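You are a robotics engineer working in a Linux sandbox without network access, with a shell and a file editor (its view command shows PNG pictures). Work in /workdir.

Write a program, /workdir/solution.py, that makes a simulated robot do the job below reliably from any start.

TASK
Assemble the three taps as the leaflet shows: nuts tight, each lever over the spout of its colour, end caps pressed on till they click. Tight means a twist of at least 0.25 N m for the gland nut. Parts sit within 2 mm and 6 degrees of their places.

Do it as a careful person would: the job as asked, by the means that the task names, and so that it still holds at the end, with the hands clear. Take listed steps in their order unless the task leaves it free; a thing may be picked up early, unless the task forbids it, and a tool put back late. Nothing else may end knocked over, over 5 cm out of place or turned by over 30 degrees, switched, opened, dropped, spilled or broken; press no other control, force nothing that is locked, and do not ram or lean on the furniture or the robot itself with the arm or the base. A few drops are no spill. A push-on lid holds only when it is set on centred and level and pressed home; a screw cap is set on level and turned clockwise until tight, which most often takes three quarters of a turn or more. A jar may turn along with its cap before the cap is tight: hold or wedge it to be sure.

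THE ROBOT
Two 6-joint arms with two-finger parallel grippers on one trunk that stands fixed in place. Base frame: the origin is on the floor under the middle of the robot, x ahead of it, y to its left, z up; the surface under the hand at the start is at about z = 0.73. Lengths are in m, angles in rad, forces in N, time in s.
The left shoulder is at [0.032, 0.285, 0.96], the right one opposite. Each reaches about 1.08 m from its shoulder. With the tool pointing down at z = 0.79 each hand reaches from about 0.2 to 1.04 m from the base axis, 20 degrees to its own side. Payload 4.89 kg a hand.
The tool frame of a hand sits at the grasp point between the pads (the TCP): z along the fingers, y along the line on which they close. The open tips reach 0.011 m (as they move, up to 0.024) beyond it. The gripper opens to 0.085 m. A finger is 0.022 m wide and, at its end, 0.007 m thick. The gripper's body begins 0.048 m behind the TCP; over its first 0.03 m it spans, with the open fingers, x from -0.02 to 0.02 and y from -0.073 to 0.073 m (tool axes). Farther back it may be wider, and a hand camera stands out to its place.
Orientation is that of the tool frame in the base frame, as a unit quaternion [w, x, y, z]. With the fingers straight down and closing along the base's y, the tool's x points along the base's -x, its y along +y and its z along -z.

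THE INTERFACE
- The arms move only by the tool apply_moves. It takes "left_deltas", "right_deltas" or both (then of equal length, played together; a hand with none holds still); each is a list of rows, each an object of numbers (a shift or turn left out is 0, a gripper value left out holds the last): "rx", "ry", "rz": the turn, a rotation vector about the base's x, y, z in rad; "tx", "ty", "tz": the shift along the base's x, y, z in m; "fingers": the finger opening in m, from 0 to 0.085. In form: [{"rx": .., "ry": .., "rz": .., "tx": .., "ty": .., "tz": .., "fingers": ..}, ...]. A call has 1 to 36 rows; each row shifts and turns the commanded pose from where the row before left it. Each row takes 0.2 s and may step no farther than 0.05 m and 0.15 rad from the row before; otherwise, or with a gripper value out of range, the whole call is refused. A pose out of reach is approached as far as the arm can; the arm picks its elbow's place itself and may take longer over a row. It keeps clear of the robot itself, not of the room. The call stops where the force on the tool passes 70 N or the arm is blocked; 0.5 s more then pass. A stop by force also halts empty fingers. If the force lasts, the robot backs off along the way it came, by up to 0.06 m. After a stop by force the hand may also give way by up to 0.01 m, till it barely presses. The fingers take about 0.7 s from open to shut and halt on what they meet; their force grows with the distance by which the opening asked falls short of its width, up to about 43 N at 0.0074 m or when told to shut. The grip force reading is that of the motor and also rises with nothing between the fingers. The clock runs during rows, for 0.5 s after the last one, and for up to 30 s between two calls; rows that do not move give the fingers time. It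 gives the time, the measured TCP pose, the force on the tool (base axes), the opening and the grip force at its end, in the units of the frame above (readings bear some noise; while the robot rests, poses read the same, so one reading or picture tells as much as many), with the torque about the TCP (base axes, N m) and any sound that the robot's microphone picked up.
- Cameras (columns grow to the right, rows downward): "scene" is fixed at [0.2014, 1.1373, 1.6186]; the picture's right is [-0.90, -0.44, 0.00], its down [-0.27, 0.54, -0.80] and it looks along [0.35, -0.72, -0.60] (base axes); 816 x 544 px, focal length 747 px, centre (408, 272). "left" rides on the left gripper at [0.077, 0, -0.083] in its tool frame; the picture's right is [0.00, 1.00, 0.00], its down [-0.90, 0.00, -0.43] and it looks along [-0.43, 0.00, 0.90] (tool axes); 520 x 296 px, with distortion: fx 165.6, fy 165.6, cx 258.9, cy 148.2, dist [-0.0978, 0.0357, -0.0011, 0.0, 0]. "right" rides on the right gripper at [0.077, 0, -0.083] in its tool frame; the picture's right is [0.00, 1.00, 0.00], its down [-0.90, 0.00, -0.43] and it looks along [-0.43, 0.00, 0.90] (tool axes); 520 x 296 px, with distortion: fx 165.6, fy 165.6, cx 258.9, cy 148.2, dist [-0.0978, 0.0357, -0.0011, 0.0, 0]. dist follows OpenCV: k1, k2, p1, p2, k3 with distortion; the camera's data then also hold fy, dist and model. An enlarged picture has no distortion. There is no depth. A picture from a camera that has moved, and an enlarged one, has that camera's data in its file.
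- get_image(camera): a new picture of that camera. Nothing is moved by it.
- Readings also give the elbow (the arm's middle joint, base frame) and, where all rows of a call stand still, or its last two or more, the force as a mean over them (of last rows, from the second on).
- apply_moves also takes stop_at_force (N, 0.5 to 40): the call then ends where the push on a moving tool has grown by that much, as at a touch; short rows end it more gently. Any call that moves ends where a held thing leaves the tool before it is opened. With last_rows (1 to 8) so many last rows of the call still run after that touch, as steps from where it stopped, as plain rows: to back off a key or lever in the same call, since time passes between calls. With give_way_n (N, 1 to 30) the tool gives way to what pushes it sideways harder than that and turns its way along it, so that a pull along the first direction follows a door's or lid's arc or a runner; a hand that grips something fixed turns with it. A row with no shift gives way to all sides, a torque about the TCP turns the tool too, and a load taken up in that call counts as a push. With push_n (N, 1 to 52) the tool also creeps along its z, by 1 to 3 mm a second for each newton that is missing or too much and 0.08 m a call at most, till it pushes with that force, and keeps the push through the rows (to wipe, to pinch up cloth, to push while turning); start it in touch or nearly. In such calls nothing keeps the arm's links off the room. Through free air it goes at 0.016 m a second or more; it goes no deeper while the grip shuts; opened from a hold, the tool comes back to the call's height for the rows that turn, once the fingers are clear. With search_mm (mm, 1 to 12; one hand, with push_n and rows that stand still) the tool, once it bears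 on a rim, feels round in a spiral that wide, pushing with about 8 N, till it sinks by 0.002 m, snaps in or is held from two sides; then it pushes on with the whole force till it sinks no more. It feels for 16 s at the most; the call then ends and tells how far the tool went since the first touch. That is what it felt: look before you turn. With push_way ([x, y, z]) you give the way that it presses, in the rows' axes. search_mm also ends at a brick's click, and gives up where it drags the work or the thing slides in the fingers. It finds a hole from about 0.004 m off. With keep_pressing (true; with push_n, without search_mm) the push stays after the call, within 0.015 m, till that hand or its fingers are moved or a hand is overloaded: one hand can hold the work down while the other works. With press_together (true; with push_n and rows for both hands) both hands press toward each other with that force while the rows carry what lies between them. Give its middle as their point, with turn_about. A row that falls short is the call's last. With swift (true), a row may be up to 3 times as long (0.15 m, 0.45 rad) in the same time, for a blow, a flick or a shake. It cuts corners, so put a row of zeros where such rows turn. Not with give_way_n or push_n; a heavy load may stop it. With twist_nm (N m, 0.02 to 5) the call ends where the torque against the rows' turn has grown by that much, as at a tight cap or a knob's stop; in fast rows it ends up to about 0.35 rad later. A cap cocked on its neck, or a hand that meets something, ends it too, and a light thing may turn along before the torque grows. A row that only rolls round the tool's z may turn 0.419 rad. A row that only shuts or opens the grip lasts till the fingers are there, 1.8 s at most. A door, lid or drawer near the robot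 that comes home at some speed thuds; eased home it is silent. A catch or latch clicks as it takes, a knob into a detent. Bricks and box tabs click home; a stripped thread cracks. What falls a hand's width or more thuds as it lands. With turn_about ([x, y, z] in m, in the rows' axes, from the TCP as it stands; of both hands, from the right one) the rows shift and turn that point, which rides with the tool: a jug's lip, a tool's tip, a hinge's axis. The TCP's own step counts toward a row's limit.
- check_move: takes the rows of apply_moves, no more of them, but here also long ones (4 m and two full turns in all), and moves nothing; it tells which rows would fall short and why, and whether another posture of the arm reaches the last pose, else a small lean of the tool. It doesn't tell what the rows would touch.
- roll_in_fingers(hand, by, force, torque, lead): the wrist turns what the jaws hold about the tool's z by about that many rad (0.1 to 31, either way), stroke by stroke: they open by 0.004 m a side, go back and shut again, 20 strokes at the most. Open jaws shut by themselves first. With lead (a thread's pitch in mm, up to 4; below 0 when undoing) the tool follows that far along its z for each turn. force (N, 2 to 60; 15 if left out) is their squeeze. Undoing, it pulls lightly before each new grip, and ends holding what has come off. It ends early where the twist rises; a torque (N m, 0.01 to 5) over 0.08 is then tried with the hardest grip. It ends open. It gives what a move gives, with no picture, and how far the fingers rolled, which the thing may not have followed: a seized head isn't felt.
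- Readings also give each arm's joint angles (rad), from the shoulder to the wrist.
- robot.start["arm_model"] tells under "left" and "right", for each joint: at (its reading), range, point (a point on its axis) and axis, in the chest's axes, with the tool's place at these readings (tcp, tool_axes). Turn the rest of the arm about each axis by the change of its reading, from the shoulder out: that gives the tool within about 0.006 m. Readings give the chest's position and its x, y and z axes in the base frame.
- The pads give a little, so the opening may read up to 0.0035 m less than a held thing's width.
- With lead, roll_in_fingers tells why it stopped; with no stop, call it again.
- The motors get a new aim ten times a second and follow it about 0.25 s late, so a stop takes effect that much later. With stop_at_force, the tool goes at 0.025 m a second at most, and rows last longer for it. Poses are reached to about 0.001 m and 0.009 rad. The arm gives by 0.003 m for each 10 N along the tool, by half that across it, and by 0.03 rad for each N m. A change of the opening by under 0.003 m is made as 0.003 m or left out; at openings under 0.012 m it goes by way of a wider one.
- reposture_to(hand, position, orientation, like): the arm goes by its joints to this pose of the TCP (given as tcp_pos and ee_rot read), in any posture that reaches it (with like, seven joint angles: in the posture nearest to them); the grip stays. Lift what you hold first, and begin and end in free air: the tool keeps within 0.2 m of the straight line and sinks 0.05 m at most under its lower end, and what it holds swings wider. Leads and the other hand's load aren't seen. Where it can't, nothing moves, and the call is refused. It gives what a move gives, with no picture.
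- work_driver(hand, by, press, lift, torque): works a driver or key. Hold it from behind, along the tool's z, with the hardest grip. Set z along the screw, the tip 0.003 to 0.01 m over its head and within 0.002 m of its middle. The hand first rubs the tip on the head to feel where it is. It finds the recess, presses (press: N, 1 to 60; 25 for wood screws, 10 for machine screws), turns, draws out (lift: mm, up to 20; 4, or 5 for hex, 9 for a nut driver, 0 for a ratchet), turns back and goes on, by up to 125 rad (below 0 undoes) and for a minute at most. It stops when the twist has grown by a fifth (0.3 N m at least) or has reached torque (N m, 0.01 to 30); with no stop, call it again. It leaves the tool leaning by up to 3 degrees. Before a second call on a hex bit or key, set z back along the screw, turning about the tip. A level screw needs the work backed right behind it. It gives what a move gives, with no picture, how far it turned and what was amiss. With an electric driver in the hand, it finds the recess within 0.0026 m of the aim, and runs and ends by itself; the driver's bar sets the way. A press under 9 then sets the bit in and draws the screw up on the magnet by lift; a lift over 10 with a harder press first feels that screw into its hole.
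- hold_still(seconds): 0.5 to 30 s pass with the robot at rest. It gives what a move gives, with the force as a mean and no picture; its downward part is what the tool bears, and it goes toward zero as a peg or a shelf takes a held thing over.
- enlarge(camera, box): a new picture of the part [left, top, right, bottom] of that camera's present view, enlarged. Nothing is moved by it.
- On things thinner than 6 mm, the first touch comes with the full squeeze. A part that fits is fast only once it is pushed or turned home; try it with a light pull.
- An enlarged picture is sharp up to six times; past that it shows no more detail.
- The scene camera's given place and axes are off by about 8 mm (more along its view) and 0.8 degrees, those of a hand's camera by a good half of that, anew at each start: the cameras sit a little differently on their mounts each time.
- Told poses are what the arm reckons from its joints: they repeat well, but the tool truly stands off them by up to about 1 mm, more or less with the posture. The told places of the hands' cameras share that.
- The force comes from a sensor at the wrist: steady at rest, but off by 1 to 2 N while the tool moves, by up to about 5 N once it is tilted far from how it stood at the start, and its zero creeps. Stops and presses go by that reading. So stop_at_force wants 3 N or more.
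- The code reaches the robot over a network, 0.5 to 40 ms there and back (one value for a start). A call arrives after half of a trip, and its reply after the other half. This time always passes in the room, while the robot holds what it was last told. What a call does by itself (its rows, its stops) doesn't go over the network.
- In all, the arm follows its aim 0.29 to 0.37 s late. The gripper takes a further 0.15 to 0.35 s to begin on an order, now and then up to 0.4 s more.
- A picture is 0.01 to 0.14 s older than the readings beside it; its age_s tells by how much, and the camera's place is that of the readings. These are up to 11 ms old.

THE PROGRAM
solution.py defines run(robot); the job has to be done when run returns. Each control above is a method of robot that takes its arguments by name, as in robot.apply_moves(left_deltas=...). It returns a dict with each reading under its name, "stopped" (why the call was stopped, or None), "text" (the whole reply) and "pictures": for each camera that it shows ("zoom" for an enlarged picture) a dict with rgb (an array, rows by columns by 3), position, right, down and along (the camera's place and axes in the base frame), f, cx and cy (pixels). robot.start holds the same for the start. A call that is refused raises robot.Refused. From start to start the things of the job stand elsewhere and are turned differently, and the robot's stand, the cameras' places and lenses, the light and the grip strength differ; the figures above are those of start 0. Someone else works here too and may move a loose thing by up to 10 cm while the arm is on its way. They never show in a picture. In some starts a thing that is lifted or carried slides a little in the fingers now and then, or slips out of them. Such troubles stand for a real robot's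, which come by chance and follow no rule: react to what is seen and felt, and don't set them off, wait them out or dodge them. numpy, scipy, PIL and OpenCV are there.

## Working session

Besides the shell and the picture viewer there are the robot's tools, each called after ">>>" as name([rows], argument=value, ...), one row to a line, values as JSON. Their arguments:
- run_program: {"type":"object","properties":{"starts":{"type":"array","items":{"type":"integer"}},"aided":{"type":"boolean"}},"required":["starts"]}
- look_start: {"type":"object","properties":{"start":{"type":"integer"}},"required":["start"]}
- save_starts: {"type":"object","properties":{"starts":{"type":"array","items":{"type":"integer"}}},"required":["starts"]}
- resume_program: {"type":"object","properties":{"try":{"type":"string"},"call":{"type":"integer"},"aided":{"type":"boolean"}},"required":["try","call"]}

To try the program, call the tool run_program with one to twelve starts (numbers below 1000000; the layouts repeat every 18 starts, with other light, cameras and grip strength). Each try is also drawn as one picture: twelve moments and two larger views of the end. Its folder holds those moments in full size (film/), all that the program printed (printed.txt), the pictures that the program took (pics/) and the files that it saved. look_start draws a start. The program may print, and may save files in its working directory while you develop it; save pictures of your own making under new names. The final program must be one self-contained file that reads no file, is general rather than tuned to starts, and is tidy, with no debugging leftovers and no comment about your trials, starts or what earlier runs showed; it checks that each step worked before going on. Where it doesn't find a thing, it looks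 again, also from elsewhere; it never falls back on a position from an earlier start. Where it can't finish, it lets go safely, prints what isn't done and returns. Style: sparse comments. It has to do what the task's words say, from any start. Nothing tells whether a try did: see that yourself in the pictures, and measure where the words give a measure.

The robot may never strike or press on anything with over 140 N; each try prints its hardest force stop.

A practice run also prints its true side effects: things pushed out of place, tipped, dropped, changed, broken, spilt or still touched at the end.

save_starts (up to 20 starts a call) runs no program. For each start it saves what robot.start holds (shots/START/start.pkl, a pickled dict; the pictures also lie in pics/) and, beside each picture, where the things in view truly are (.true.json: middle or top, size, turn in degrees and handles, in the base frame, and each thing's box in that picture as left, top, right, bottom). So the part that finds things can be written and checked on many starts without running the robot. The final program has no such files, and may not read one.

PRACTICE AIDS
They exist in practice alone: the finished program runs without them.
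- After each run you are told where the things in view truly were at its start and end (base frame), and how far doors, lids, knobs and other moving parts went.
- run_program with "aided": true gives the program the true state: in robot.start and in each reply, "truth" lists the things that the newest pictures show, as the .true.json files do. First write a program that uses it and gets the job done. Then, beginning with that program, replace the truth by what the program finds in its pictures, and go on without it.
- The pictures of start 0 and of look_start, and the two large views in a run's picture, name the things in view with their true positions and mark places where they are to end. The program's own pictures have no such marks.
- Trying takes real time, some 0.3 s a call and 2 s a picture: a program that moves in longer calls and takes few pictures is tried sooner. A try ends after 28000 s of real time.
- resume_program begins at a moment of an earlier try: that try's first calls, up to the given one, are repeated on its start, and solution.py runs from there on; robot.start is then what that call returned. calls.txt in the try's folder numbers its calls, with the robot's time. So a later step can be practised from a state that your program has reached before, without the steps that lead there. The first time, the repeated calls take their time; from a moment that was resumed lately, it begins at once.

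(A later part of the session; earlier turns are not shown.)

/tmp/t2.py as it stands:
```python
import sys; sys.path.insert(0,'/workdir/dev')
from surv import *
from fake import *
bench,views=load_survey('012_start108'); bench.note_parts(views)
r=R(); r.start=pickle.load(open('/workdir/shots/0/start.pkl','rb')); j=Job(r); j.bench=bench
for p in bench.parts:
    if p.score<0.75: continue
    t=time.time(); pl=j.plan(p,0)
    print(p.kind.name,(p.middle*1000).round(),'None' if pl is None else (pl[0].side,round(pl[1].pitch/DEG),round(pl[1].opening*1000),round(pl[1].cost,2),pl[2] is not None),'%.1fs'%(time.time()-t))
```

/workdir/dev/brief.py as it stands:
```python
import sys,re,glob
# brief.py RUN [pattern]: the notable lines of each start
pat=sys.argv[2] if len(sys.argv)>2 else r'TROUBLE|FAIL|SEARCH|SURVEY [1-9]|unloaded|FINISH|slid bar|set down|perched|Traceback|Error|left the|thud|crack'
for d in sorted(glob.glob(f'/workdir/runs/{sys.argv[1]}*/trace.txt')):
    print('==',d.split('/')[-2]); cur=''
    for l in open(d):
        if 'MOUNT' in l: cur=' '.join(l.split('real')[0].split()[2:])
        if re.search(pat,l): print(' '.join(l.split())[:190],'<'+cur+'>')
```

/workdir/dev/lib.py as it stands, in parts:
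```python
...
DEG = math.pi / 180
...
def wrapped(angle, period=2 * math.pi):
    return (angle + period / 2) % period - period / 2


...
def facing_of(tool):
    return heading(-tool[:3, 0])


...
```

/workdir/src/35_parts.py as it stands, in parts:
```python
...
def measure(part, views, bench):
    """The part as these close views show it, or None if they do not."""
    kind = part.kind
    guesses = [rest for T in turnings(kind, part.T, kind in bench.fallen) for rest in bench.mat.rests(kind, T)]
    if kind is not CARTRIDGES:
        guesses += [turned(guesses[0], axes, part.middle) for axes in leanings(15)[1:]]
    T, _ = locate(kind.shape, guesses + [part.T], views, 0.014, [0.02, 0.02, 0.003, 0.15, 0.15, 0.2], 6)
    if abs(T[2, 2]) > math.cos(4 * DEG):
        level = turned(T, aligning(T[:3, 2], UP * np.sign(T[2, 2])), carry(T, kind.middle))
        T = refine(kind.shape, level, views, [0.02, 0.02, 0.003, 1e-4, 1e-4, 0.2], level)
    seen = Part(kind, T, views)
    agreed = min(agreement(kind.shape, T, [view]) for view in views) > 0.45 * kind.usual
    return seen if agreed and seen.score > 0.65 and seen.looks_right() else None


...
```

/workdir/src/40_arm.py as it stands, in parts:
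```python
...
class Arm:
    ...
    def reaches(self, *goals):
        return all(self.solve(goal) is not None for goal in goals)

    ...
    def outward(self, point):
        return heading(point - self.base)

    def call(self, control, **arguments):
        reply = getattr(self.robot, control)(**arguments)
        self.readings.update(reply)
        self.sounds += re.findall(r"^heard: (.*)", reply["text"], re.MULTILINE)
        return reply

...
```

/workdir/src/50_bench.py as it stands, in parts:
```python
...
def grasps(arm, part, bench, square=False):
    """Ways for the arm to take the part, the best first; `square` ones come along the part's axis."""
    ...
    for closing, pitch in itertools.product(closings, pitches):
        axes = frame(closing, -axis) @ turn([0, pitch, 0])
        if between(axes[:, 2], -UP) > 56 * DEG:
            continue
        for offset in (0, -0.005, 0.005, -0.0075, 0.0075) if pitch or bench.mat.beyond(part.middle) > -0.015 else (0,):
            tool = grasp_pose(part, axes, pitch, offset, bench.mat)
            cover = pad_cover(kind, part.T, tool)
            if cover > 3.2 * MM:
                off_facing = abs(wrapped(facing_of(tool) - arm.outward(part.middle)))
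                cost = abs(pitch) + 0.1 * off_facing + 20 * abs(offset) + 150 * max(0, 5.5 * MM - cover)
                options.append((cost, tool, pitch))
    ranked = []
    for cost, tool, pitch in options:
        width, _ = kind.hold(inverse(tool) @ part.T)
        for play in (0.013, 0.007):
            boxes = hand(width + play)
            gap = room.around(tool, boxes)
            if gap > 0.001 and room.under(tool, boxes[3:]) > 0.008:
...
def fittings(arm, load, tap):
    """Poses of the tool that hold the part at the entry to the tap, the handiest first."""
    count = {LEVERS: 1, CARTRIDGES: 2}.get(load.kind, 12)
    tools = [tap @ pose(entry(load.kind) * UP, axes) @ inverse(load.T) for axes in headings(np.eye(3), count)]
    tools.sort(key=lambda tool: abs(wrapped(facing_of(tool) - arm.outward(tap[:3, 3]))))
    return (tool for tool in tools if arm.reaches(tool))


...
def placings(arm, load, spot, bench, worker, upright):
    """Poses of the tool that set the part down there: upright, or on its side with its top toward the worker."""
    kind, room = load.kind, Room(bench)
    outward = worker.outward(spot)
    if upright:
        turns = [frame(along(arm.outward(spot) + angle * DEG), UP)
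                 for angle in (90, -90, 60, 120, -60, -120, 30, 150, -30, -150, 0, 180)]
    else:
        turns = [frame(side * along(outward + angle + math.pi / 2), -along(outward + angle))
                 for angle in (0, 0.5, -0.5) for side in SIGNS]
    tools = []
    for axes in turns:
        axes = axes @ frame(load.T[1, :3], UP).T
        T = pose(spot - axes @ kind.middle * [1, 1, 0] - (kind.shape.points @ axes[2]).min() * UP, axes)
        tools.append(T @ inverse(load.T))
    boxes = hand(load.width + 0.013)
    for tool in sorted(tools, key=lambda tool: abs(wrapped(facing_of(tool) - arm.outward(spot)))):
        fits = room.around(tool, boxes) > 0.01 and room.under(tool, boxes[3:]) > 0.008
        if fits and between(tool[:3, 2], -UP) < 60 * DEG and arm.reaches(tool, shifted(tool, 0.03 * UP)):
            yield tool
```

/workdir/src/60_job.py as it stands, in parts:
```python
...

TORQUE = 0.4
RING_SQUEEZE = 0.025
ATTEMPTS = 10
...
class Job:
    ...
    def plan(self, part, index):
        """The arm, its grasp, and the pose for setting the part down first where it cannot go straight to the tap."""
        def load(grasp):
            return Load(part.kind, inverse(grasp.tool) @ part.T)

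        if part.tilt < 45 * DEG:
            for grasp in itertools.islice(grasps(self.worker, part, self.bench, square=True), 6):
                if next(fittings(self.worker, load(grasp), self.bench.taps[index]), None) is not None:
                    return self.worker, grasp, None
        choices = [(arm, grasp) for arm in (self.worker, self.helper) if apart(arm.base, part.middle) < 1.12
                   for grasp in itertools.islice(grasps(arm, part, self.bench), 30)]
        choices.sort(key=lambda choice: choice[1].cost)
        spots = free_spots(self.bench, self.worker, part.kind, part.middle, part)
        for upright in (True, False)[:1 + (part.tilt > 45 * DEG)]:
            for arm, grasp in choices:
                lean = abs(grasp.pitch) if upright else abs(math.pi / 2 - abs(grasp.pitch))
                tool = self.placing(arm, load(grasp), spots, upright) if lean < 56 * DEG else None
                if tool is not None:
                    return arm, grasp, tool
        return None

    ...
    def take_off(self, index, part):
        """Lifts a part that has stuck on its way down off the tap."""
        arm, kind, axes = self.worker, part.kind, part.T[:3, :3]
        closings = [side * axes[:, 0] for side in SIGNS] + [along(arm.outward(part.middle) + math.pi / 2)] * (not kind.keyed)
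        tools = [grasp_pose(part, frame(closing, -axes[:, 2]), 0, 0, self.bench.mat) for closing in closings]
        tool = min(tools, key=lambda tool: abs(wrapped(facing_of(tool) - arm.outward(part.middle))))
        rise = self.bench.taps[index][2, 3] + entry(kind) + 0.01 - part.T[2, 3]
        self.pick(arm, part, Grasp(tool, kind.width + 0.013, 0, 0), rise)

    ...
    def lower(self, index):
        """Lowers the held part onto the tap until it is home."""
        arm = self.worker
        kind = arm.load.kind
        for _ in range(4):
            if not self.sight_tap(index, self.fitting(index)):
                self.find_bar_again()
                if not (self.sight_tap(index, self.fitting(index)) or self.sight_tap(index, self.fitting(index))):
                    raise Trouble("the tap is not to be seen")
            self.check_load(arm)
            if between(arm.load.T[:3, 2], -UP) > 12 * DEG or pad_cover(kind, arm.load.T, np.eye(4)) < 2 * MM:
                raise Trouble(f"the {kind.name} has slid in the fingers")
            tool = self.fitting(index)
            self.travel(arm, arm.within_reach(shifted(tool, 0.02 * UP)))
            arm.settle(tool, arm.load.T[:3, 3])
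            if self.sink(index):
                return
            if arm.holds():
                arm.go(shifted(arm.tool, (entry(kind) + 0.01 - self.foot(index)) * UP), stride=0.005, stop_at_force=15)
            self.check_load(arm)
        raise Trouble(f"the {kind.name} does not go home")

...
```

```bash
cd /workdir && python3 - <<'E'
def sub(f,a,b,n=1):
    s=open(f).read(); assert s.count(a)==n,(f,a,s.count(a)); open(f,'w').write(s.replace(a,b))
P='src/35_parts.py'; J='src/60_job.py'
sub(P,"agreed and seen.score > 0.65 and","agreed and seen.score > 0.58 and")
sub(J,"TORQUE = 0.4\n","TWISTS = (0.4, 0.4, 0.4, 0.4, 0.34, 0.34, 0.3, 0.3)  # the later ones are for pads that slip on the nut\n")
sub(J,'''        for _ in range(4):
            reply = arm.call("roll_in_fingers", hand=arm.side, by=25, force=25, torque=TORQUE, lead=2)
            if "twist" in (reply["stopped"] or ""):
                return True
        return False
''','''        stops = 0
        for twist in TWISTS:
            reply = arm.call("roll_in_fingers", hand=arm.side, by=25, force=25, torque=twist, lead=2)
            stops += "twist" in (reply["stopped"] or "")
            if stops == 2:
                break
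        return stops > 0
''')
sub(J,'''        if part.tilt < 45 * DEG:
            for grasp in itertools.islice(grasps(self.worker, part, self.bench, square=True), 6):
                if next(fittings(self.worker, load(grasp), self.bench.taps[index]), None) is not None:
                    return self.worker, grasp, None
''','''        if part.tilt < 45 * DEG:
            tap = self.bench.taps[index]
            direct = [(grasp.cost + 0.2 * self.worker.askew(tool), grasp)
                      for grasp in itertools.islice(grasps(self.worker, part, self.bench, square=True), 6)
                      for tool in itertools.islice(fittings(self.worker, load(grasp), tap), 1)]
            if direct:
                return self.worker, min(direct, key=lambda option: option[0])[1], None
''')
sub(J,"        tool = min(tools, key=lambda tool: abs(wrapped(facing_of(tool) - arm.outward(part.middle))))\n","        tool = min(tools, key=arm.askew)\n")
A='src/40_arm.py'; B='src/50_bench.py'
sub(A,'''    def call(self, control''','''    def askew(self, tool):
        """How far the hand is turned from facing away from the arm's base."""
        return abs(wrapped(facing_of(tool) - self.outward(tool[:3, 3])))

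    def call(self, control''')
sub(B,'''                off_facing = abs(wrapped(facing_of(tool) - arm.outward(part.middle)))
                cost = abs(pitch) + 0.1 * off_facing +''','''                cost = abs(pitch) + 0.1 * arm.askew(tool) +''')
sub(B,'''    tools.sort(key=lambda tool: abs(wrapped(facing_of(tool) - arm.outward(tap[:3, 3]))))
    return (tool for tool in tools if arm.reaches(tool))''','''    return filter(arm.reaches, sorted(tools, key=arm.askew))''')
sub(B,"sorted(tools, key=lambda tool: abs(wrapped(facing_of(tool) - arm.outward(spot)))):","sorted(tools, key=arm.askew):")
E
dev/build.sh dev/trace.py; python3 /tmp/t2.py | cut -c1-80
```

```text
cartridge [852. 484. 774.] ('left', 0, 29, 0.06, False) 0.2s
cartridge [932. 405. 774.] ('left', 0, 29, 0.59, False) 0.3s
cartridge [778. 352. 773.] ('left', 0, 29, 0.06, False) 0.1s
sealing ring [728. 554. 742.] ('left', 0, 42, 0.01, False) 0.1s
gland nut [595. 383. 743.] ('left', 0, 56, 0.01, False) 0.1s
sealing ring [806. 574. 742.] ('left', 0, 42, 0.01, False) 0.1s
sealing ring [889. 268. 741.] ('left', 0, 42, 0.01, False) 0.1s
gland nut [661. 476. 747.] ('left', 0, 56, 0.01, False) 0.1s
lever [908. -32. 744.] ('right', -9, 78, 0.39, True) 1.8s
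gland nut [659. 551. 747.] ('left', 0, 56, 0.0, False) 0.1s
lever [ 705. -251.  744.] ('left', 0, 40, 0.28, False) 0.0s
lever [ 715. -174.  744.] ('left', 0, 40, 0.09, False) 0.0s
collar [ 892. -142.  743.] ('right', 0, 51, 0.01, True) 7.2s
collar [751. -74. 743.] ('left', 0, 51, 0.02, False) 0.1s
collar [ 886. -330.  742.] ('right', 0, 51, 0.15, True) 1.2s
end cap [645. -80. 743.] ('left', 0, 32, 0.01, False) 0.1s
end cap [ 644. -240.  743.] ('left', 0, 32, 0.01, False) 0.1s
end cap [ 649. -188.  742.] ('left', 0, 32, 0.03, False) 0.1s
```

>>> run_program(starts=[127,128,129,130,131,133,134,137])

```text
start 127: the program ran to its end; ended at 1552 s after 742 calls; force stops 0; side effects: none; picture: runs/018_start127/film.png
truly, at the start (base frame, m): tap bar middle [0.808, 0.14, 0.782], turned -91.0 degrees; tap cartridge middle [0.92, 0.173, 0.774], turned -162.0 degrees; sealing ring middle [0.788, 0.355, 0.742], turned -91.0 degrees; chrome collar middle [0.922, 0.104, 0.743], turned -108.0 degrees; white lever middle [0.768, -0.141, 0.745], turned -16.0 degrees; tap cartridge middle [0.936, 0.546, 0.774], turned 54.0 degrees; sealing ring middle [0.76, 0.49, 0.742], turned -167.0 degrees; chrome collar middle [0.946, -0.3, 0.743], turned 156.0 degrees; orange lever middle [0.814, -0.286, 0.745], turned -48.0 degrees; tap cartridge middle [0.855, 0.492, 0.774], turned -167.0 degrees; sealing ring middle [0.962, 0.446, 0.742], turned -140.0 degrees; chrome collar middle [0.858, -0.082, 0.743], turned 106.0 degrees; blue lever middle [0.78, -0.074, 0.745], turned -91.0 degrees; gland nut middle [0.648, 0.308, 0.748], turned -116.0 degrees; end cap middle [0.67, -0.051, 0.743], turned 13.0 degrees; gland nut middle [0.696, 0.228, 0.748],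 turned -92.0 degrees
truly, at the end (base frame, m): tap bar middle [0.808, 0.14, 0.782], turned -91.0 degrees; tap cartridge middle [0.821, 0.044, 0.836], turned -93.0 degrees; chrome collar middle [0.825, 0.234, 0.844], turned 58.0 degrees; white lever middle [0.806, 0.236, 0.857], turned -95.0 degrees; sealing ring middle [0.825, 0.235, 0.83], turned 173.0 degrees; chrome collar middle [0.821, 0.045, 0.844], turned -150.0 degrees; orange lever middle [0.805, 0.141, 0.857], turned -93.0 degrees; chrome collar middle [0.824, 0.14, 0.843], turned 158.0 degrees; blue lever middle [0.802, 0.045, 0.857], turned -93.0 degrees; gland nut middle [0.823, 0.14, 0.828], turned 179.0 degrees; end cap middle [0.825, 0.235, 0.87], turned 54.0 degrees; gland nut middle [0.822, 0.045, 0.828], turned -89.0 degrees; end cap middle [0.824, 0.139, 0.87], turned -77.0 degrees; gland nut middle [0.825, 0.235, 0.828], turned -161.0 degrees; end cap middle [0.821, 0.044, 0.87], turned -76.0 degrees

start 128: the program ran to its end; ended at 39 s after 32 calls; force stops 0; side effects: none; picture: runs/018_start128/film.png
truly, at the start (base frame, m): tap bar middle [0.64, 0.301, 0.782], turned 92.0 degrees; tap cartridge middle [0.773, 0.455, 0.774], turned 67.0 degrees; sealing ring middle [0.702, 0.556, 0.742], turned 28.0 degrees; chrome collar middle [0.81, 0.131, 0.743], turned 177.0 degrees; white lever middle [0.718, 0.013, 0.745], turned -46.0 degrees; tap cartridge middle [0.785, 0.798, 0.774], turned -66.0 degrees; sealing ring middle [0.734, 0.785, 0.742], turned 151.0 degrees; chrome collar middle [0.828, -0.089, 0.743], turned -21.0 degrees; orange lever middle [0.682, -0.086, 0.745], turned 21.0 degrees; tap cartridge middle [0.707, 0.712, 0.774], turned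 -113.0 degrees; sealing ring middle [0.649, 0.591, 0.742], turned 59.0 degrees; chrome collar middle [0.608, -0.041, 0.743], turned -88.0 degrees; blue lever middle [0.803, 0.373, 0.745], turned 11.0 degrees; gland nut middle [0.537, 0.799, 0.748], turned -123.0 degrees; end cap middle [0.481, 0.396, 0.743], turned -136.0 degrees; gland nut middle [0.501, 0.533, 0.748], turned 122.0 degrees
truly, at the end (base frame, m): tap bar middle [0.64, 0.301, 0.782], turned 92.0 degrees; tap cartridge middle [0.773, 0.455, 0.774], turned 67.0 degrees; sealing ring middle [0.702, 0.556, 0.742], turned 28.0 degrees; chrome collar middle [0.81, 0.131, 0.743], turned 177.0 degrees; white lever middle [0.718, 0.013, 0.745], turned -46.0 degrees; tap cartridge middle [0.785, 0.798, 0.774], turned -66.0 degrees; sealing ring middle [0.734, 0.785, 0.742], turned 151.0 degrees; chrome collar middle [0.828, -0.089, 0.743], turned -21.0 degrees; orange lever middle [0.682, -0.086, 0.745], turned 21.0 degrees; tap cartridge middle [0.707, 0.712, 0.774], turned -113.0 degrees; sealing ring middle [0.649, 0.591, 0.742], turned 59.0 degrees; chrome collar middle [0.608, -0.041, 0.743], turned -88.0 degrees; blue lever middle [0.803, 0.373, 0.745], turned 11.0 degrees; gland nut middle [0.537, 0.799, 0.748], turned -123.0 degrees; end cap middle [0.481, 0.396, 0.743], turned -136.0 degrees; gland nut middle [0.501, 0.533, 0.748], turned 122.0 degrees
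The bar with the taps was not found.
Not done on tap 1: cartridge, sealing ring, gland nut, collar, lever, end cap.
Not done on tap 2: cartridge, sealing ring, gland nut, collar, lever, end cap.
Not done on tap 3: cartridge, sealing ring, gland nut, collar, lever, end cap.

start 129: the program ran to its end; ended at 1569 s after 648 calls; force stops 0; side effects: none; picture: runs/018_start129/film.png
truly, at the start (base frame, m): tap bar middle [0.725, 0.19, 0.782], turned -90.0 degrees; tap cartridge middle [0.846, 0.389, 0.774], turned -114.0 degrees; sealing ring middle [0.852, 0.295, 0.742], turned -88.0 degrees; chrome collar middle [0.827, -0.006, 0.743], turned -14.0 degrees; white lever middle [0.701, -0.105, 0.745], turned -90.0 degrees; tap cartridge middle [0.84, 0.456, 0.774], turned -147.0 degrees; sealing ring middle [0.749, 0.412, 0.742], turned -20.0 degrees; chrome collar middle [0.717, -0.269, 0.743], turned 1.0 degrees; orange lever middle [0.741, -0.198, 0.745], turned -30.0 degrees; tap cartridge middle [0.784, 0.727, 0.742], turned -15.0 degrees; sealing ring middle [0.687, 0.589, 0.742], turned -147.0 degrees; chrome collar middle [0.808, -0.263, 0.743], turned 140.0 degrees; blue lever middle [0.851, 0.184, 0.745], turned 124.0 degrees; gland nut middle [0.506, 0.085, 0.74], turned -142.0 degrees; end cap middle [0.628, 0.007, 0.743], turned 93.0 degrees; gland nut middle [0.512, 0.31, 0.745], turned 16.0 degrees
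truly, at the end (base frame, m): tap bar middle [0.725, 0.19, 0.782], turned -90.0 degrees; tap cartridge middle [0.74, 0.285, 0.836], turned -94.0 degrees; sealing ring middle [0.74, 0.095, 0.83], turned -124.0 degrees; chrome collar middle [0.739, 0.285, 0.843], turned 0.0 degrees; white lever middle [0.72, 0.286, 0.857], turned -94.0 degrees; tap cartridge middle [0.74, 0.19, 0.836], turned -94.0 degrees; sealing ring middle [0.74, 0.189, 0.83], turned -11.0 degrees; chrome collar middle [0.74, 0.19, 0.843], turned 34.0 degrees; orange lever middle [0.72, 0.191, 0.857], turned -94.0 degrees; tap cartridge middle [0.74, 0.095, 0.836], turned -92.0 degrees; sealing ring middle [0.739, 0.285, 0.83], turned -176.0 degrees; chrome collar middle [0.739, 0.095, 0.843], turned 169.0 degrees; blue lever middle [0.72, 0.096, 0.856], turned -92.0 degrees; gland nut middle [0.74, 0.19, 0.828], turned -178.0 degrees; end cap middle [0.74, 0.285, 0.87], turned 138.0 degrees; gland nut middle [0.74, 0.095, 0.828], turned -53.0 degrees

start 130: the program ran to its end; ended at 1439 s after 706 calls; force stops 0; side effects: none; picture: runs/018_start130/film.png
truly, at the start (base frame, m): tap bar middle [0.725, 0.245, 0.782], turned -89.0 degrees; tap cartridge middle [0.82, 0.45, 0.774], turned -86.0 degrees; sealing ring middle [0.739, 0.454, 0.742], turned 122.0 degrees; chrome collar middle [0.846, 0.037, 0.743], turned -175.0 degrees; white lever middle [0.726, -0.049, 0.745], turned -92.0 degrees; tap cartridge middle [0.871, 0.56, 0.774], turned -9.0 degrees; sealing ring middle [0.655, 0.634, 0.742], turned -37.0 degrees; chrome collar middle [0.876, -0.135, 0.743], turned 87.0 degrees; orange lever middle [0.733, -0.219, 0.744], turned -102.0 degrees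; tap cartridge middle [0.872, 0.467, 0.774], turned -168.0 degrees; sealing ring middle [0.792, 0.573, 0.742], turned 43.0 degrees; chrome collar middle [0.75, -0.111, 0.743], turned 37.0 degrees; blue lever middle [0.681, 0.034, 0.745], turned -88.0 degrees; gland nut middle [0.517, 0.357, 0.746], turned 31.0 degrees; end cap middle [0.601, 0.027, 0.743], turned -89.0 degrees; gland nut middle [0.589, 0.399, 0.748], turned 140.0 degrees
truly, at the end (base frame, m): tap bar middle [0.725, 0.245, 0.782], turned -89.0 degrees; tap cartridge middle [0.738, 0.34, 0.836], turned -92.0 degrees; sealing ring middle [0.742, 0.245, 0.83], turned 166.0 degrees; chrome collar middle [0.74, 0.246, 0.843], turned -176.0 degrees; white lever middle [0.719, 0.341, 0.857], turned -93.0 degrees; sealing ring middle [0.738, 0.34, 0.83], turned -56.0 degrees; chrome collar middle [0.743, 0.151, 0.843], turned 99.0 degrees; orange lever middle [0.722, 0.246, 0.857], turned -91.0 degrees; tap cartridge middle [0.743, 0.15, 0.836], turned 90.0 degrees; chrome collar middle [0.738, 0.34, 0.843], turned 84.0 degrees; blue lever middle [0.724, 0.151, 0.857], turned -90.0 degrees; gland nut middle [0.74, 0.245, 0.828], turned -54.0 degrees; end cap middle [0.738, 0.34, 0.87], turned -42.0 degrees; gland nut middle [0.743, 0.15, 0.828], turned 45.0 degrees; end cap middle [0.741, 0.246, 0.87], turned -110.0 degrees; gland nut middle [0.738, 0.34, 0.828], turned 144.0 degrees

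start 131: the program ran to its end; ended at 1765 s after 693 calls; force stops 0; side effects: none; picture: runs/018_start131/film.png
truly, at the start (base frame, m): tap bar middle [0.825, 0.14, 0.782], turned -90.0 degrees; tap cartridge middle [0.807, 0.339, 0.774], turned 59.0 degrees; sealing ring middle [0.945, 0.124, 0.742], turned -66.0 degrees; chrome collar middle [0.938, -0.043, 0.743], turned -128.0 degrees; white lever middle [0.844, -0.157, 0.745], turned -5.0 degrees; tap cartridge middle [0.892, 0.477, 0.774], turned -86.0 degrees; sealing ring middle [0.914, 0.593, 0.742], turned -20.0 degrees; chrome collar middle [0.896, -0.323, 0.743], turned -152.0 degrees; orange lever middle [0.783, -0.226, 0.745], turned 167.0 degrees; tap cartridge middle [0.748, 0.494, 0.774], turned -91.0 degrees; sealing ring middle [0.908, 0.534, 0.742], turned 166.0 degrees; chrome collar middle [0.973, -0.176, 0.743], turned -25.0 degrees; blue lever middle [0.876, -0.077, 0.745], turned 9.0 degrees; gland nut middle [0.711, 0.305, 0.748], turned 119.0 degrees; end cap middle [0.695, -0.075, 0.743], turned -90.0 degrees; gland nut middle [0.638, 0.352, 0.748], turned 63.0 degrees
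truly, at the end (base frame, m): tap bar middle [0.825, 0.14, 0.782], turned -90.0 degrees; chrome collar middle [0.84, 0.235, 0.843], turned -90.0 degrees; white lever middle [0.821, 0.236, 0.857], turned -93.0 degrees; sealing ring middle [0.84, 0.139, 0.83], turned -75.0 degrees; chrome collar middle [0.84, 0.046, 0.843], turned 155.0 degrees; orange lever middle [0.821, 0.141, 0.857], turned -95.0 degrees; tap cartridge middle [0.84, 0.235, 0.836], turned -94.0 degrees; sealing ring middle [0.84, 0.234, 0.83], turned 137.0 degrees; chrome collar middle [0.84, 0.14, 0.843], turned -13.0 degrees; blue lever middle [0.821, 0.046, 0.857], turned -92.0 degrees; gland nut middle [0.84, 0.045, 0.828], turned 38.0 degrees; end cap middle [0.84, 0.235, 0.87], turned -45.0 degrees; gland nut middle [0.84, 0.235, 0.828], turned 22.0 degrees; end cap middle [0.84, 0.14, 0.87], turned -75.0 degrees; gland nut middle [0.84, 0.14, 0.828], turned -149.0 degrees; end cap middle [0.84, 0.045, 0.87], turned -40.0 degrees

start 133: the program ran to its end; ended at 1507 s after 668 calls; force stops 0; side effects: none; picture: runs/018_start133/film.png
truly, at the start (base frame, m): tap bar middle [0.819, 0.177, 0.782], turned -92.0 degrees; tap cartridge middle [0.864, 0.369, 0.774], turned -3.0 degrees; sealing ring middle [0.947, 0.37, 0.742], turned -93.0 degrees; chrome collar middle [0.939, 0.174, 0.743], turned -141.0 degrees; white lever middle [0.76, -0.108, 0.745], turned -147.0 degrees; tap cartridge middle [0.77, 0.452, 0.774], turned -46.0 degrees; sealing ring middle [0.818, 0.646, 0.739], turned -15.0 degrees; chrome collar middle [0.835, -0.109, 0.743], turned 117.0 degrees; orange lever middle [0.761, -0.27, 0.745], turned -44.0 degrees; tap cartridge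 middle [0.958, 0.495, 0.774], turned -59.0 degrees; sealing ring middle [0.855, 0.549, 0.742], turned -7.0 degrees; chrome collar middle [0.87, -0.237, 0.743], turned 25.0 degrees; blue lever middle [0.929, 0.013, 0.745], turned 38.0 degrees; gland nut middle [0.7, 0.176, 0.748], turned -13.0 degrees; end cap middle [0.683, -0.034, 0.743], turned -92.0 degrees; gland nut middle [0.673, 0.44, 0.748], turned 166.0 degrees
truly, at the end (base frame, m): tap bar middle [0.819, 0.177, 0.782], turned -92.0 degrees; tap cartridge middle [0.833, 0.177, 0.836], turned -93.0 degrees; sealing ring middle [0.833, 0.176, 0.83], turned -116.0 degrees; chrome collar middle [0.836, 0.271, 0.844], turned -97.0 degrees; white lever middle [0.817, 0.272, 0.857], turned -93.0 degrees; sealing ring middle [0.831, 0.082, 0.83], turned -136.0 degrees; chrome collar middle [0.833, 0.177, 0.843], turned 124.0 degrees; orange lever middle [0.814, 0.178, 0.857], turned -93.0 degrees; tap cartridge middle [0.831, 0.082, 0.836], turned -92.0 degrees; sealing ring middle [0.844, 0.378, 0.742], turned -32.0 degrees; chrome collar middle [0.83, 0.082, 0.844], turned 31.0 degrees; blue lever middle [0.812, 0.082, 0.857], turned -90.0 degrees; gland nut middle [0.831, 0.082, 0.828], turned -12.0 degrees; end cap middle [0.837, 0.272, 0.87], turned -49.0 degrees; gland nut middle [0.836, 0.272, 0.828], turned 165.0 degrees; end cap middle [0.833, 0.177, 0.87], turned -131.0 degrees

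start 134: the program ran to its end; ended at 2586 s after 1189 calls; force stops 0; side effects: none; picture: runs/018_start134/film.png
truly, at the start (base frame, m): tap bar middle [0.777, 0.189, 0.782], turned -91.0 degrees; tap cartridge middle [0.894, 0.247, 0.774], turned 152.0 degrees; sealing ring middle [0.824, 0.407, 0.742], turned -158.0 degrees; chrome collar middle [0.879, 0.032, 0.743], turned 118.0 degrees; white lever middle [0.771, -0.094, 0.745], turned -158.0 degrees; tap cartridge middle [0.927, 0.496, 0.774], turned -177.0 degrees; sealing ring middle [0.918, 0.299, 0.742], turned 51.0 degrees; chrome collar middle [0.911, 0.112, 0.743], turned 53.0 degrees; orange lever middle [0.895, -0.231, 0.745], turned 100.0 degrees; tap cartridge middle [0.734, 0.459, 0.774], turned -127.0 degrees; sealing ring middle [0.799, 0.594, 0.742], turned 49.0 degrees; chrome collar middle [0.752, -0.281, 0.741], turned 25.0 degrees; blue lever middle [0.799, -0.022, 0.745], turned -105.0 degrees; gland nut middle [0.627, 0.112, 0.748], turned 13.0 degrees; end cap middle [0.674, 0.055, 0.743], turned -15.0 degrees; gland nut middle [0.615, 0.286, 0.748], turned -77.0 degrees
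truly, at the end (base frame, m): tap bar middle [0.777, 0.189, 0.782], turned -91.0 degrees; tap cartridge middle [0.792, 0.189, 0.836], turned -94.0 degrees; sealing ring middle [0.795, 0.285, 0.83], turned -176.0 degrees; chrome collar middle [0.792, 0.19, 0.843], turned 72.0 degrees; white lever middle [0.776, 0.286, 0.857], turned -94.0 degrees; sealing ring middle [0.79, 0.095, 0.83], turned 26.0 degrees; chrome collar middle [0.795, 0.285, 0.844], turned 82.0 degrees; orange lever middle [0.772, 0.19, 0.857], turned -94.0 degrees; tap cartridge middle [0.795, 0.284, 0.836], turned 86.0 degrees; sealing ring middle [0.792, 0.189, 0.83], turned -3.0 degrees; chrome collar middle [0.791, 0.095, 0.844], turned -12.0 degrees; blue lever middle [0.771, 0.095, 0.857], turned -93.0 degrees; gland nut middle [0.79, 0.094, 0.828], turned -27.0 degrees; end cap middle [0.795, 0.284, 0.87], turned -12.0 degrees; gland nut middle [0.795, 0.284, 0.828], turned -58.0 degrees; end cap middle [0.792, 0.189, 0.87], turned -77.0 degrees
Tap 3: the end cap cannot be taken where it lies.
Not done on tap 3: end cap.

start 137: the program ran to its end; ended at 1588 s after 681 calls; force stops 0; side effects: none; picture: runs/018_start137/film.png
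truly, at the start (base frame, m): tap bar middle [0.82, 0.289, 0.782], turned 4.0 degrees; tap cartridge middle [0.94, 0.405, 0.774], turned -90.0 degrees; sealing ring middle [0.847, 0.121, 0.742], turned 57.0 degrees; chrome collar middle [0.999, -0.03, 0.743], turned -84.0 degrees; white lever middle [0.851, -0.105, 0.745], turned -90.0 degrees; tap cartridge middle [0.984, 0.419, 0.774], turned 45.0 degrees; sealing ring middle [0.992, 0.491, 0.742], turned -116.0 degrees; chrome collar middle [0.82, -0.234, 0.743], turned -87.0 degrees; orange lever middle [0.937, -0.226, 0.745], turned 59.0 degrees; tap cartridge middle [0.873, 0.421, 0.774], turned 135.0 degrees; sealing ring middle [1.034, 0.441, 0.74], turned -84.0 degrees; chrome collar middle [0.983, -0.14, 0.743], turned 168.0 degrees; blue lever middle [0.851, -0.002, 0.745], turned 147.0 degrees; gland nut middle [0.69, 0.411, 0.748], turned 110.0 degrees; end cap middle [0.77, 0.096, 0.743], turned -79.0 degrees; gland nut middle [0.759, 0.58, 0.748], turned -93.0 degrees
truly, at the end (base frame, m): tap bar middle [0.82, 0.289, 0.782], turned 4.0 degrees; tap cartridge middle [0.819, 0.304, 0.836], turned 1.0 degrees; chrome collar middle [0.819, 0.304, 0.843], turned -33.0 degrees; white lever middle [0.725, 0.278, 0.857], turned 1.0 degrees; tap cartridge middle [0.914, 0.311, 0.836], turned 3.0 degrees; sealing ring middle [0.819, 0.304, 0.83], turned -118.0 degrees; chrome collar middle [0.725, 0.297, 0.843], turned -22.0 degrees; orange lever middle [0.819, 0.285, 0.857], turned 0.0 degrees; tap cartridge middle [0.725, 0.297, 0.836], turned -178.0 degrees; sealing ring middle [1.034, 0.441, 0.74], turned -84.0 degrees; chrome collar middle [0.914, 0.31, 0.844], turned -144.0 degrees; blue lever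 middle [0.916, 0.291, 0.857], turned 3.0 degrees; gland nut middle [0.724, 0.297, 0.828], turned 74.0 degrees; end cap middle [0.725, 0.297, 0.87], turned -58.0 degrees; gland nut middle [0.914, 0.311, 0.828], turned -104.0 degrees; end cap middle [0.914, 0.311, 0.87], turned -41.0 degrees
```

```bash
cd /workdir; tail -22 runs/018_start128/trace.txt | cut -c1-200; for s in 127 129 130 131 133 137; do python3 dev/brief.py 018_start$s | cut -c1-190; done
```

```text
    38     move tcp [ 800.7 -267.5  991.4] F [0.1 0.  0.2] o 85.3 g 0 ['the right forearm leant on something, up to 42 N', 'hardest press of base, trunk or arm so far: 67 N', 'stops so far: 4', 'stopp
    38 SURVEY FAILED Traceback (most recent call last):
  File "solution.py", line 1895, in survey_
    try: _survey(s, a)
         ~~~~~~~^^^^^^
  File "solution.py", line 1377, in survey
    views = self.overlook(self.tiles(min(0.02 * attempt, 0.12)), self.arms, (0, 0.7, -0.7)[attempt % 3])
  File "solution.py", line 1326, in overlook
    self.travel(arm, tool, None if arm.load else 0.085)
    ~~~~~~~~~~~^^^^^^^^^^^^^^^^^^^^^^^^^^^^^^^^^^^^^^^^
  File "solution.py", line 1279, in travel
    self.park(self.arms[arm is self.arms[0]])
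    ~~~~~~~~~^^^^^^^^^^^^^^^^^^^^^^^^^^^^^^^^
  File "solution.py", line 1273, in park
    self.travel(arm, pose(place, downward(0)), alone=False)
    ~~~~~~~~~~~^^^^^^^^^^^^^^^^^^^^^^^^^^^^^^^^^^^^^^^^^^^^
  File "solution.py", line 1301, in travel
    raise Trouble(f"the {arm.side} arm was stopped: {stopped}")
<run_path>.Trouble: the right arm was stopped: stopped in row 5 (right hand): the arm was blocked; the commanded pose is now the measured one

    38 FINISH [0, 0, 0] real 24 cpu 2
    39     move tcp [ 795.6 -267.7  990.9] F [ 0.1 -0.3  0. ] o 85.3 g 0 ['the right forearm leant on something, up to 47 N', 'hardest press of base, trunk or arm so far: 67 N', 'stops so far: 5', 'st
== 018_start127
72 SURVEY FAILED Traceback (most recent call last): <>
72 SURVEY 1 <>
147 SURVEY FAILED Traceback (most recent call last): <>
147 SURVEY 2 <>
993 measured collar [930. 99.1 746.2] tilt16 yaw1 s0.13 w-0.04 sh1.45 [0.09] moved 10.4 FAIL <collar 0>
993 TROUBLE Missing('the collar is not where it was', array([0.9, 0.1, 0.7])) <collar 0>
993 SEARCH [923.5 105.1 742.8] 0 <collar 0>
1092 set down right collar [662.3 53.3 743. ] tilt0 yaw38 s1.00 w-0.08 sh1.10 <collar 1>
1169 move z 776.2 F [-0.2 2.5 -0.9] o 18.9 g 2 ['stopped in row 11 (right hand): the held thing left the tool; the commanded pose is now the measured one'] <collar 2>
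1169 TROUBLE Trouble('the right arm was stopped: stopped in row 11 (right hand): the held thing left the tool; the commanded pose is now the measured one') <collar 2>
1173 unloaded [ 815.1 -137.2 800.2] <collar 2>
1173 SEARCH [ 815.1 -137.2 800.2] 0 <collar 2>
1234 set down right collar [662.5 53.2 743. ] tilt0 yaw38 s1.00 w-0.08 sh1.06 <collar 2>
1337 move z 795.7 F [-0.2 1.8 -0.5] o 0.0 g 19 ['stopped in row 11 (right hand): the held thing left the tool; the commanded pose is now the measured one'] <lever 1>
1337 TROUBLE Trouble('the right arm was stopped: stopped in row 11 (right hand): the held thing left the tool; the commanded pose is now the measured one') <lever 1>
1341 unloaded [741.2 -75.3 821.8] <lever 1>
1341 SEARCH [741.2 -75.3 821.8] 0 <lever 1>
1547 FINISH [6, 6, 6] real 1688 cpu 299 <end cap 2>
== 018_start129
272 set down left cartridge [819.2 600.6 749.2] tilt90 yaw-48 s1.00 w0.40 sh1.65 <cartridge 2>
300 set down left cartridge [820.2 600.1 773.9] tilt0 yaw-89 s1.00 w0.41 sh0.64 <cartridge 2>
407 measured sealing ring [843.6 290.4 760.1] tilt11 yaw0 s0.14 w-0.09 sh0.64 [0.16, 0.06] moved 9.7 FAIL <sealing ring 2>
407 TROUBLE Missing('the sealing ring is not where it was', array([0.9, 0.3, 0.7])) <sealing ring 2>
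407 SEARCH [852.6 294.4 741.1] 0 <sealing ring 2>
437 TROUBLE Missing('the sealing ring was missed', array([0.8, 0.3, 0.7])) <sealing ring 2>
437 SEARCH [822.2 338.2 742.3] 1 <sealing ring 2>
1103 set down right collar [601.8 -60.1 743. ] tilt0 yaw34 s1.03 w-0.20 sh2.98 <collar 1>
1202 set down right collar [581. 100.1 743. ] tilt0 yaw45 s1.00 w-0.18 sh1.39 <collar 2>
1354 set down right lever [ 720.3 -100.1 744. ] tilt0 yaw-64 s1.07 w0.43 sh2.50 <lever 1>
1564 FINISH [6, 6, 6] real 1621 cpu 205 <end cap 2>
== 018_start130
75 SURVEY FAILED Traceback (most recent call last): <>
75 SURVEY 1 <>
162 SURVEY FAILED Traceback (most recent call last): <>
162 SURVEY 2 <>
542 {'fingers': 0.025} tcp [793.1 573.7 763.3] F [-0.2 -1.8 1.3] o 26.4 g 4 ['stopped in row 1 (left hand): the held thing left the tool; the commanded pose is now the measured one'] <sealin
1128 set down right collar [ 671.9 -126.4 743. ] tilt0 yaw26 s1.00 w-0.20 sh2.86 <collar 2>
1235 set down right lever [ 710.7 -106.2 744. ] tilt0 yaw-65 s1.08 w0.41 sh2.35 <lever 1>
1434 FINISH [6, 6, 6] real 1548 cpu 237 <end cap 2>
== 018_start131
248 set down left cartridge [760.5 469.4 773.9] tilt0 yaw32 s1.00 w0.47 sh1.34 <cartridge 1>
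431 set down left sealing ring [680.3 129.1 741.2] tilt0 yaw-25 s1.00 w-0.09 sh0.28 <sealing ring 2>
1083 set down right collar [683.4 48.9 743. ] tilt0 yaw37 s1.00 w-0.16 sh1.38 <collar 0>
1188 set down right collar [682.6 28.5 743. ] tilt0 yaw36 s1.00 w-0.17 sh1.68 <collar 1>
1203 measured collar [684.9 26. 732.2] tilt3 yaw36 s0.29 w0.07 sh1.16 [0.41, 0.01] moved 3.3 FAIL <collar 1>
1203 TROUBLE Missing('the collar is not where it was', array([0.7, 0. , 0.7])) <collar 1>
1203 SEARCH [682.6 28.5 743. ] 0 <collar 1>
1291 set down right collar [684.2 28.9 743. ] tilt0 yaw36 s1.00 w-0.10 sh1.38 <collar 2>
1369 set down right lever [683. 29.9 744. ] tilt0 yaw-55 s1.00 w0.06 sh1.73 <lever 0>
1451 set down right lever [684.4 30.5 744. ] tilt0 yaw126 s1.09 w0.50 sh2.27 <lever 1>
1535 set down right lever [683.2 28.8 744. ] tilt0 yaw-55 s1.01 w-0.48 sh1.20 <lever 2>
1698 set down right end cap [ 683.5 -132. 742.8] tilt0 yaw25 s1.00 w-0.06 sh1.28 <end cap 2>
1760 FINISH [6, 6, 6] real 1836 cpu 266 <end cap 2>
== 018_start133
199 set down left cartridge [678.2 334.5 773.9] tilt0 yaw170 s1.01 w0.45 sh0.68 <cartridge 0>
326 move z 916.3 F [-0.1 0.1 -0.2] o 24.8 g 0 ['heard: thud', 'stopped in row 17 (left hand): the held thing left the tool; the commanded pose is now the measured one'] <sealing ring 0>
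326 TROUBLE Trouble('the left arm was stopped: stopped in row 17 (left hand): the held thing left the tool; the commanded pose is now the measured one') <sealing ring 0>
331 unloaded [839.6 325.6 942. ] <sealing ring 0>
334 MOUNT sealing ring 0 perched real 473 cpu 110 <sealing ring 0 perched>
929 set down right collar [670.8 73.7 743. ] tilt0 yaw39 s1.00 w-0.13 sh2.66 <collar 1>
944 measured collar [670.9 84.7 769.3] tilt17 yaw38 s0.16 w-0.10 sh0.93 [0.19, 0.04] moved 9.3 FAIL <collar 1>
944 TROUBLE Missing('the collar is not where it was', array([0.7, 0.1, 0.7])) <collar 1>
944 SEARCH [670.8 73.7 743. ] 0 <collar 1>
1044 set down right collar [670.3 74.8 743. ] tilt0 yaw39 s1.00 w-0.13 sh2.72 <collar 2>
1160 set down right lever [669.4 73.3 744. ] tilt0 yaw-51 s1.00 w0.42 sh1.62 <lever 1>
1236 set down left lever [668.8 74.5 744. ] tilt0 yaw-119 s1.00 w-0.27 sh2.24 <lever 2>
1404 set down right end cap [ 663.2 -145.9 742.8] tilt0 yaw24 s1.00 w-0.12 sh3.44 <end cap 2>
1430 move z 863.3 F [ 1.2 -0.1 -1.2] o 0.0 g 22 ['stopped in row 4 (left hand): the held thing left the tool; the commanded pose is now the measured one'] <end cap 2>
1430 TROUBLE Trouble('the left arm was stopped: stopped in row 4 (left hand): the held thing left the tool; the commanded pose is now the measured one') <end cap 2>
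1435 unloaded [ 661.9 -146.9 888.7] <end cap 2>
1435 SEARCH [ 661.9 -146.9 888.7] 0 <end cap 2>
1503 FINISH [6, 6, 6] real 1486 cpu 201 <end cap 2>
== 018_start137
236 set down left cartridge [832. 459.6 773.9] tilt0 yaw168 s1.00 w0.33 sh0.55 <cartridge 1>
301 set down left cartridge [851.9 480.1 773.9] tilt0 yaw-11 s1.05 w0.36 sh0.48 <cartridge 2>
395 set down left sealing ring [850.7 479.5 741.2] tilt0 yaw5 s1.00 w-0.11 sh0.38 <sealing ring 1>
427 TROUBLE Missing('the sealing ring cannot be taken where it lies', array([1. , 0.4, 0.7])) <sealing ring 2>
427 SEARCH [1036.9 441.2 736.3] 0 <sealing ring 2>
455 TROUBLE Missing('the sealing ring cannot be taken where it lies', array([1. , 0.4, 0.7])) <sealing ring 2>
455 SEARCH [1035.3 441.1 738.5] 1 <sealing ring 2>
492 TROUBLE Missing('the sealing ring cannot be taken where it lies', array([1. , 0.4, 0.7])) <sealing ring 2>
492 SEARCH [1035.5 441.2 739.2] 2 <sealing ring 2>
506 TROUBLE Missing('the sealing ring cannot be taken where it lies', array([1. , 0.4, 0.7])) <sealing ring 2>
526 MOUNT sealing ring 2 perched real 673 cpu 182 <sealing ring 2 perched>
825 measured gland nut [760.6 576.2 767.2] tilt19 yaw0 s0.11 w0.37 sh0.97 [0.16, 0.03] moved 0.9 FAIL <gland nut 2>
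825 TROUBLE Missing('the gland nut is not where it was', array([0.8, 0.6, 0.7])) <gland nut 2>
825 SEARCH [759.6 579.9 746.6] 0 <gland nut 2>
1035 set down right collar [731.7 -0.5 743. ] tilt0 yaw32 s1.01 w-0.13 sh1.55 <collar 0>
1135 set down right collar [733.7 1. 743. ] tilt0 yaw32 s1.01 w-0.13 sh1.17 <collar 1>
1235 set down right collar [732.1 -0.4 743. ] tilt0 yaw32 s1.06 w-0.17 sh2.30 <collar 2>
1311 set down right lever [731.1 -0. 744. ] tilt0 yaw-58 s1.00 w-0.07 sh1.98 <lever 0>
1390 set down right lever [731.8 -0.2 744. ] tilt0 yaw122 s1.07 w0.45 sh1.82 <lever 1>
1584 FINISH [6, 6, 6] real 1654 cpu 304 <end cap 2>
```

```bash
cd /workdir && head -8 runs/018_start128/trace.txt | cut -c1-260; grep -h "Trouble\|Missing\|Error\|find_bar" runs/018_start127/trace.txt runs/018_start130/trace.txt | head -20 | cut -c1-200; python3 dev/brief.py 018_start134 | cut -c1-170 | tail -42
```

```text
     0 SURVEY 0
    11     move tcp [ 685.5 -287.9 1005. ] F [-0.3 -0.2 -0.1] o 85.3 g 0 ['the right forearm leant on something, up to 69 N', 'hardest press of base, trunk or arm so far: 67 N', 'stops so far: 1', 'stopped in row 8 (right hand): the arm was blocked; the comman
    11 SURVEY FAILED Traceback (most recent call last):
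  File "solution.py", line 1895, in survey_
    try: _survey(s, a)
         ~~~~~~~^^^^^^
  File "solution.py", line 1377, in survey
    views = self.overlook(self.tiles(min(0.02 * attempt, 0.12)), self.arms, (0, 0.7, -0.7)[attempt % 3])
    38 find_bar True (array([827.4, 142.3, 825.1]), -91.3, ['white', 'orange', 'blue'], array([  1.1,  37.9, -18.4]))
    raise Missing(f"the {arm.side} camera could not be checked")
<run_path>.Missing: the left camera could not be checked
   113 find_bar True (array([827.6, 142.8, 824.8]), -91.7, ['white', 'orange', 'blue'], array([  1. ,  33.8, -31.6]))
    raise Missing(f"the {arm.side} camera could not be checked")
<run_path>.Missing: the left camera could not be checked
   196 find_bar True (array([826.6, 137.6, 824.9]), -91.5, ['white', 'orange', 'blue'], array([  0.5,  33.1, -33.8]))
   993 TROUBLE Missing('the collar is not where it was', array([0.9, 0.1, 0.7])) 
  1169 TROUBLE Trouble('the right arm was stopped: stopped in row 11 (right hand): the held thing left the tool; the commanded pose is now the measured one') 
  1337 TROUBLE Trouble('the right arm was stopped: stopped in row 11 (right hand): the held thing left the tool; the commanded pose is now the measured one') 
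    41 find_bar True (array([740. , 247.5, 825.2]), -88.1, ['white', 'orange', 'blue'], array([ -0.7,  35.8, -20.5]))
    raise Missing(f"the {arm.side} camera could not be checked")
<run_path>.Missing: the left camera could not be checked
   125 find_bar True (array([737.3, 248.1, 825. ]), -88.6, ['white', 'orange', 'blue'], array([  0.1,  34.6, -24.8]))
    raise Missing(f"the {arm.side} camera could not be checked")
<run_path>.Missing: the left camera could not be checked
   212 find_bar True (array([741.5, 246. , 825. ]), -88.8, ['white', 'orange', 'blue'], array([ -0.2,  32.2, -28.6]))
336 unloaded [893.9 367.9 927. ] <cartridge 2>
336 SEARCH [893.9 367.9 927. ] 0 <cartridge 2>
652 measured gland nut [662.4 497.4 751.6] tilt25 yaw3 s0.30 w0.33 sh1.26 [0.5, 0.06] moved 9.4 FAIL <gland nut 1>
652 TROUBLE Missing('the gland nut is not where it was', array([0.7, 0.5, 0.7])) <gland nut 1>
652 SEARCH [659.3 501.6 746.9] 0 <gland nut 1>
1059 set down right collar [ 626. -198.2 743. ] tilt0 yaw21 s1.00 w-0.20 sh2.75 <collar 2>
1174 set down right lever [ 625.1 -198.3 744. ] tilt0 yaw112 s1.01 w0.42 sh1.84 <lever 1>
1368 set down right end cap [ 625. -198.8 742.8] tilt0 yaw22 s1.00 w-0.18 sh1.84 <end cap 2>
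1399 TROUBLE Trouble('the end cap has slid in the fingers') <end cap 2>
1414 unloaded [621.5 -11.3 764.5] <end cap 2>
1420 seated FAIL 2 off [-0.4 -0.2 2.6] rot [ 0.1 -0.2 0. ] s0.08 <end cap 2>
1420 SEARCH [621.5 -11.3 764.5] 0 <end cap 2>
1560 TROUBLE Trouble('the end cap does not go home') <end cap 2>
1575 unloaded [631. 183.4 764.9] <end cap 2>
1580 seated FAIL 2 off [ 1.4 -1. 4.2] rot [ 0.5 0.7 -0. ] s0.10 <end cap 2>
1580 SEARCH [631. 183.4 764.9] 1 <end cap 2>
1732 TROUBLE Trouble('the end cap does not go home') <end cap 2>
1747 unloaded [631.4 163.6 763.9] <end cap 2>
1752 seated FAIL 2 off [ 1.4 -1.2 2.4] rot [ 0.3 0.7 -0. ] s0.15 <end cap 2>
1752 SEARCH [631.4 163.6 763.9] 2 <end cap 2>
1898 TROUBLE Trouble('the end cap does not go home') <end cap 2>
1913 unloaded [628.8 103.7 764.4] <end cap 2>
1918 seated FAIL 2 off [ 1.2 -1. 2.7] rot [ 0.4 0.6 -0. ] s0.15 <end cap 2>
1918 SURVEY 3 <end cap 2>
2140 TROUBLE Trouble('the end cap does not go home') <end cap 2>
2155 unloaded [663.4 -56.1 764.2] <end cap 2>
2160 seated FAIL 2 off [ 1.4 -1.1 3. ] rot [ 0.5 0.6 -0. ] s0.15 <end cap 2>
2160 SEARCH [663.4 -56.1 764.2] 4 <end cap 2>
2302 TROUBLE Trouble('the end cap does not go home') <end cap 2>
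2317 unloaded [644.7 -16.4 764. ] <end cap 2>
2322 seated FAIL 2 off [ 1.6 -1.2 2.8] rot [ 0.6 0.8 -0. ] s0.16 <end cap 2>
2322 SEARCH [644.7 -16.4 764. ] 5 <end cap 2>
2434 TROUBLE Trouble('the end cap is not seated') <end cap 2>
2437 seated FAIL 2 off [-4.1 0.2 -0.2] rot [ 0.1 -1.2 0. ] s0.12 <end cap 2>
2437 SEARCH [790.8 93.2 826.9] 6 <end cap 2>
2444 TROUBLE Missing('the end cap cannot be taken where it lies', array([0.8, 0.3, 0.8])) <end cap 2>
2455 seated FAIL 2 off [-4. 0.4 -0.9] rot [-0.2 -1.2 0. ] s0.10 <end cap 2>
2455 SURVEY 7 <end cap 2>
2555 measured end cap [725. 168.3 748.4] tilt2 yaw-0 s0.22 w0.04 sh1.34 [0.23, 0.15] moved 12.7 FAIL <end cap 2>
2555 TROUBLE Missing('the end cap is not where it was', array([0.7, 0.2, 0.8])) <end cap 2>
2555 SEARCH [729.6 156.2 751.5] 8 <end cap 2>
2573 FINISH [6, 6, 5] real 3251 cpu 378 <end cap 2>
```

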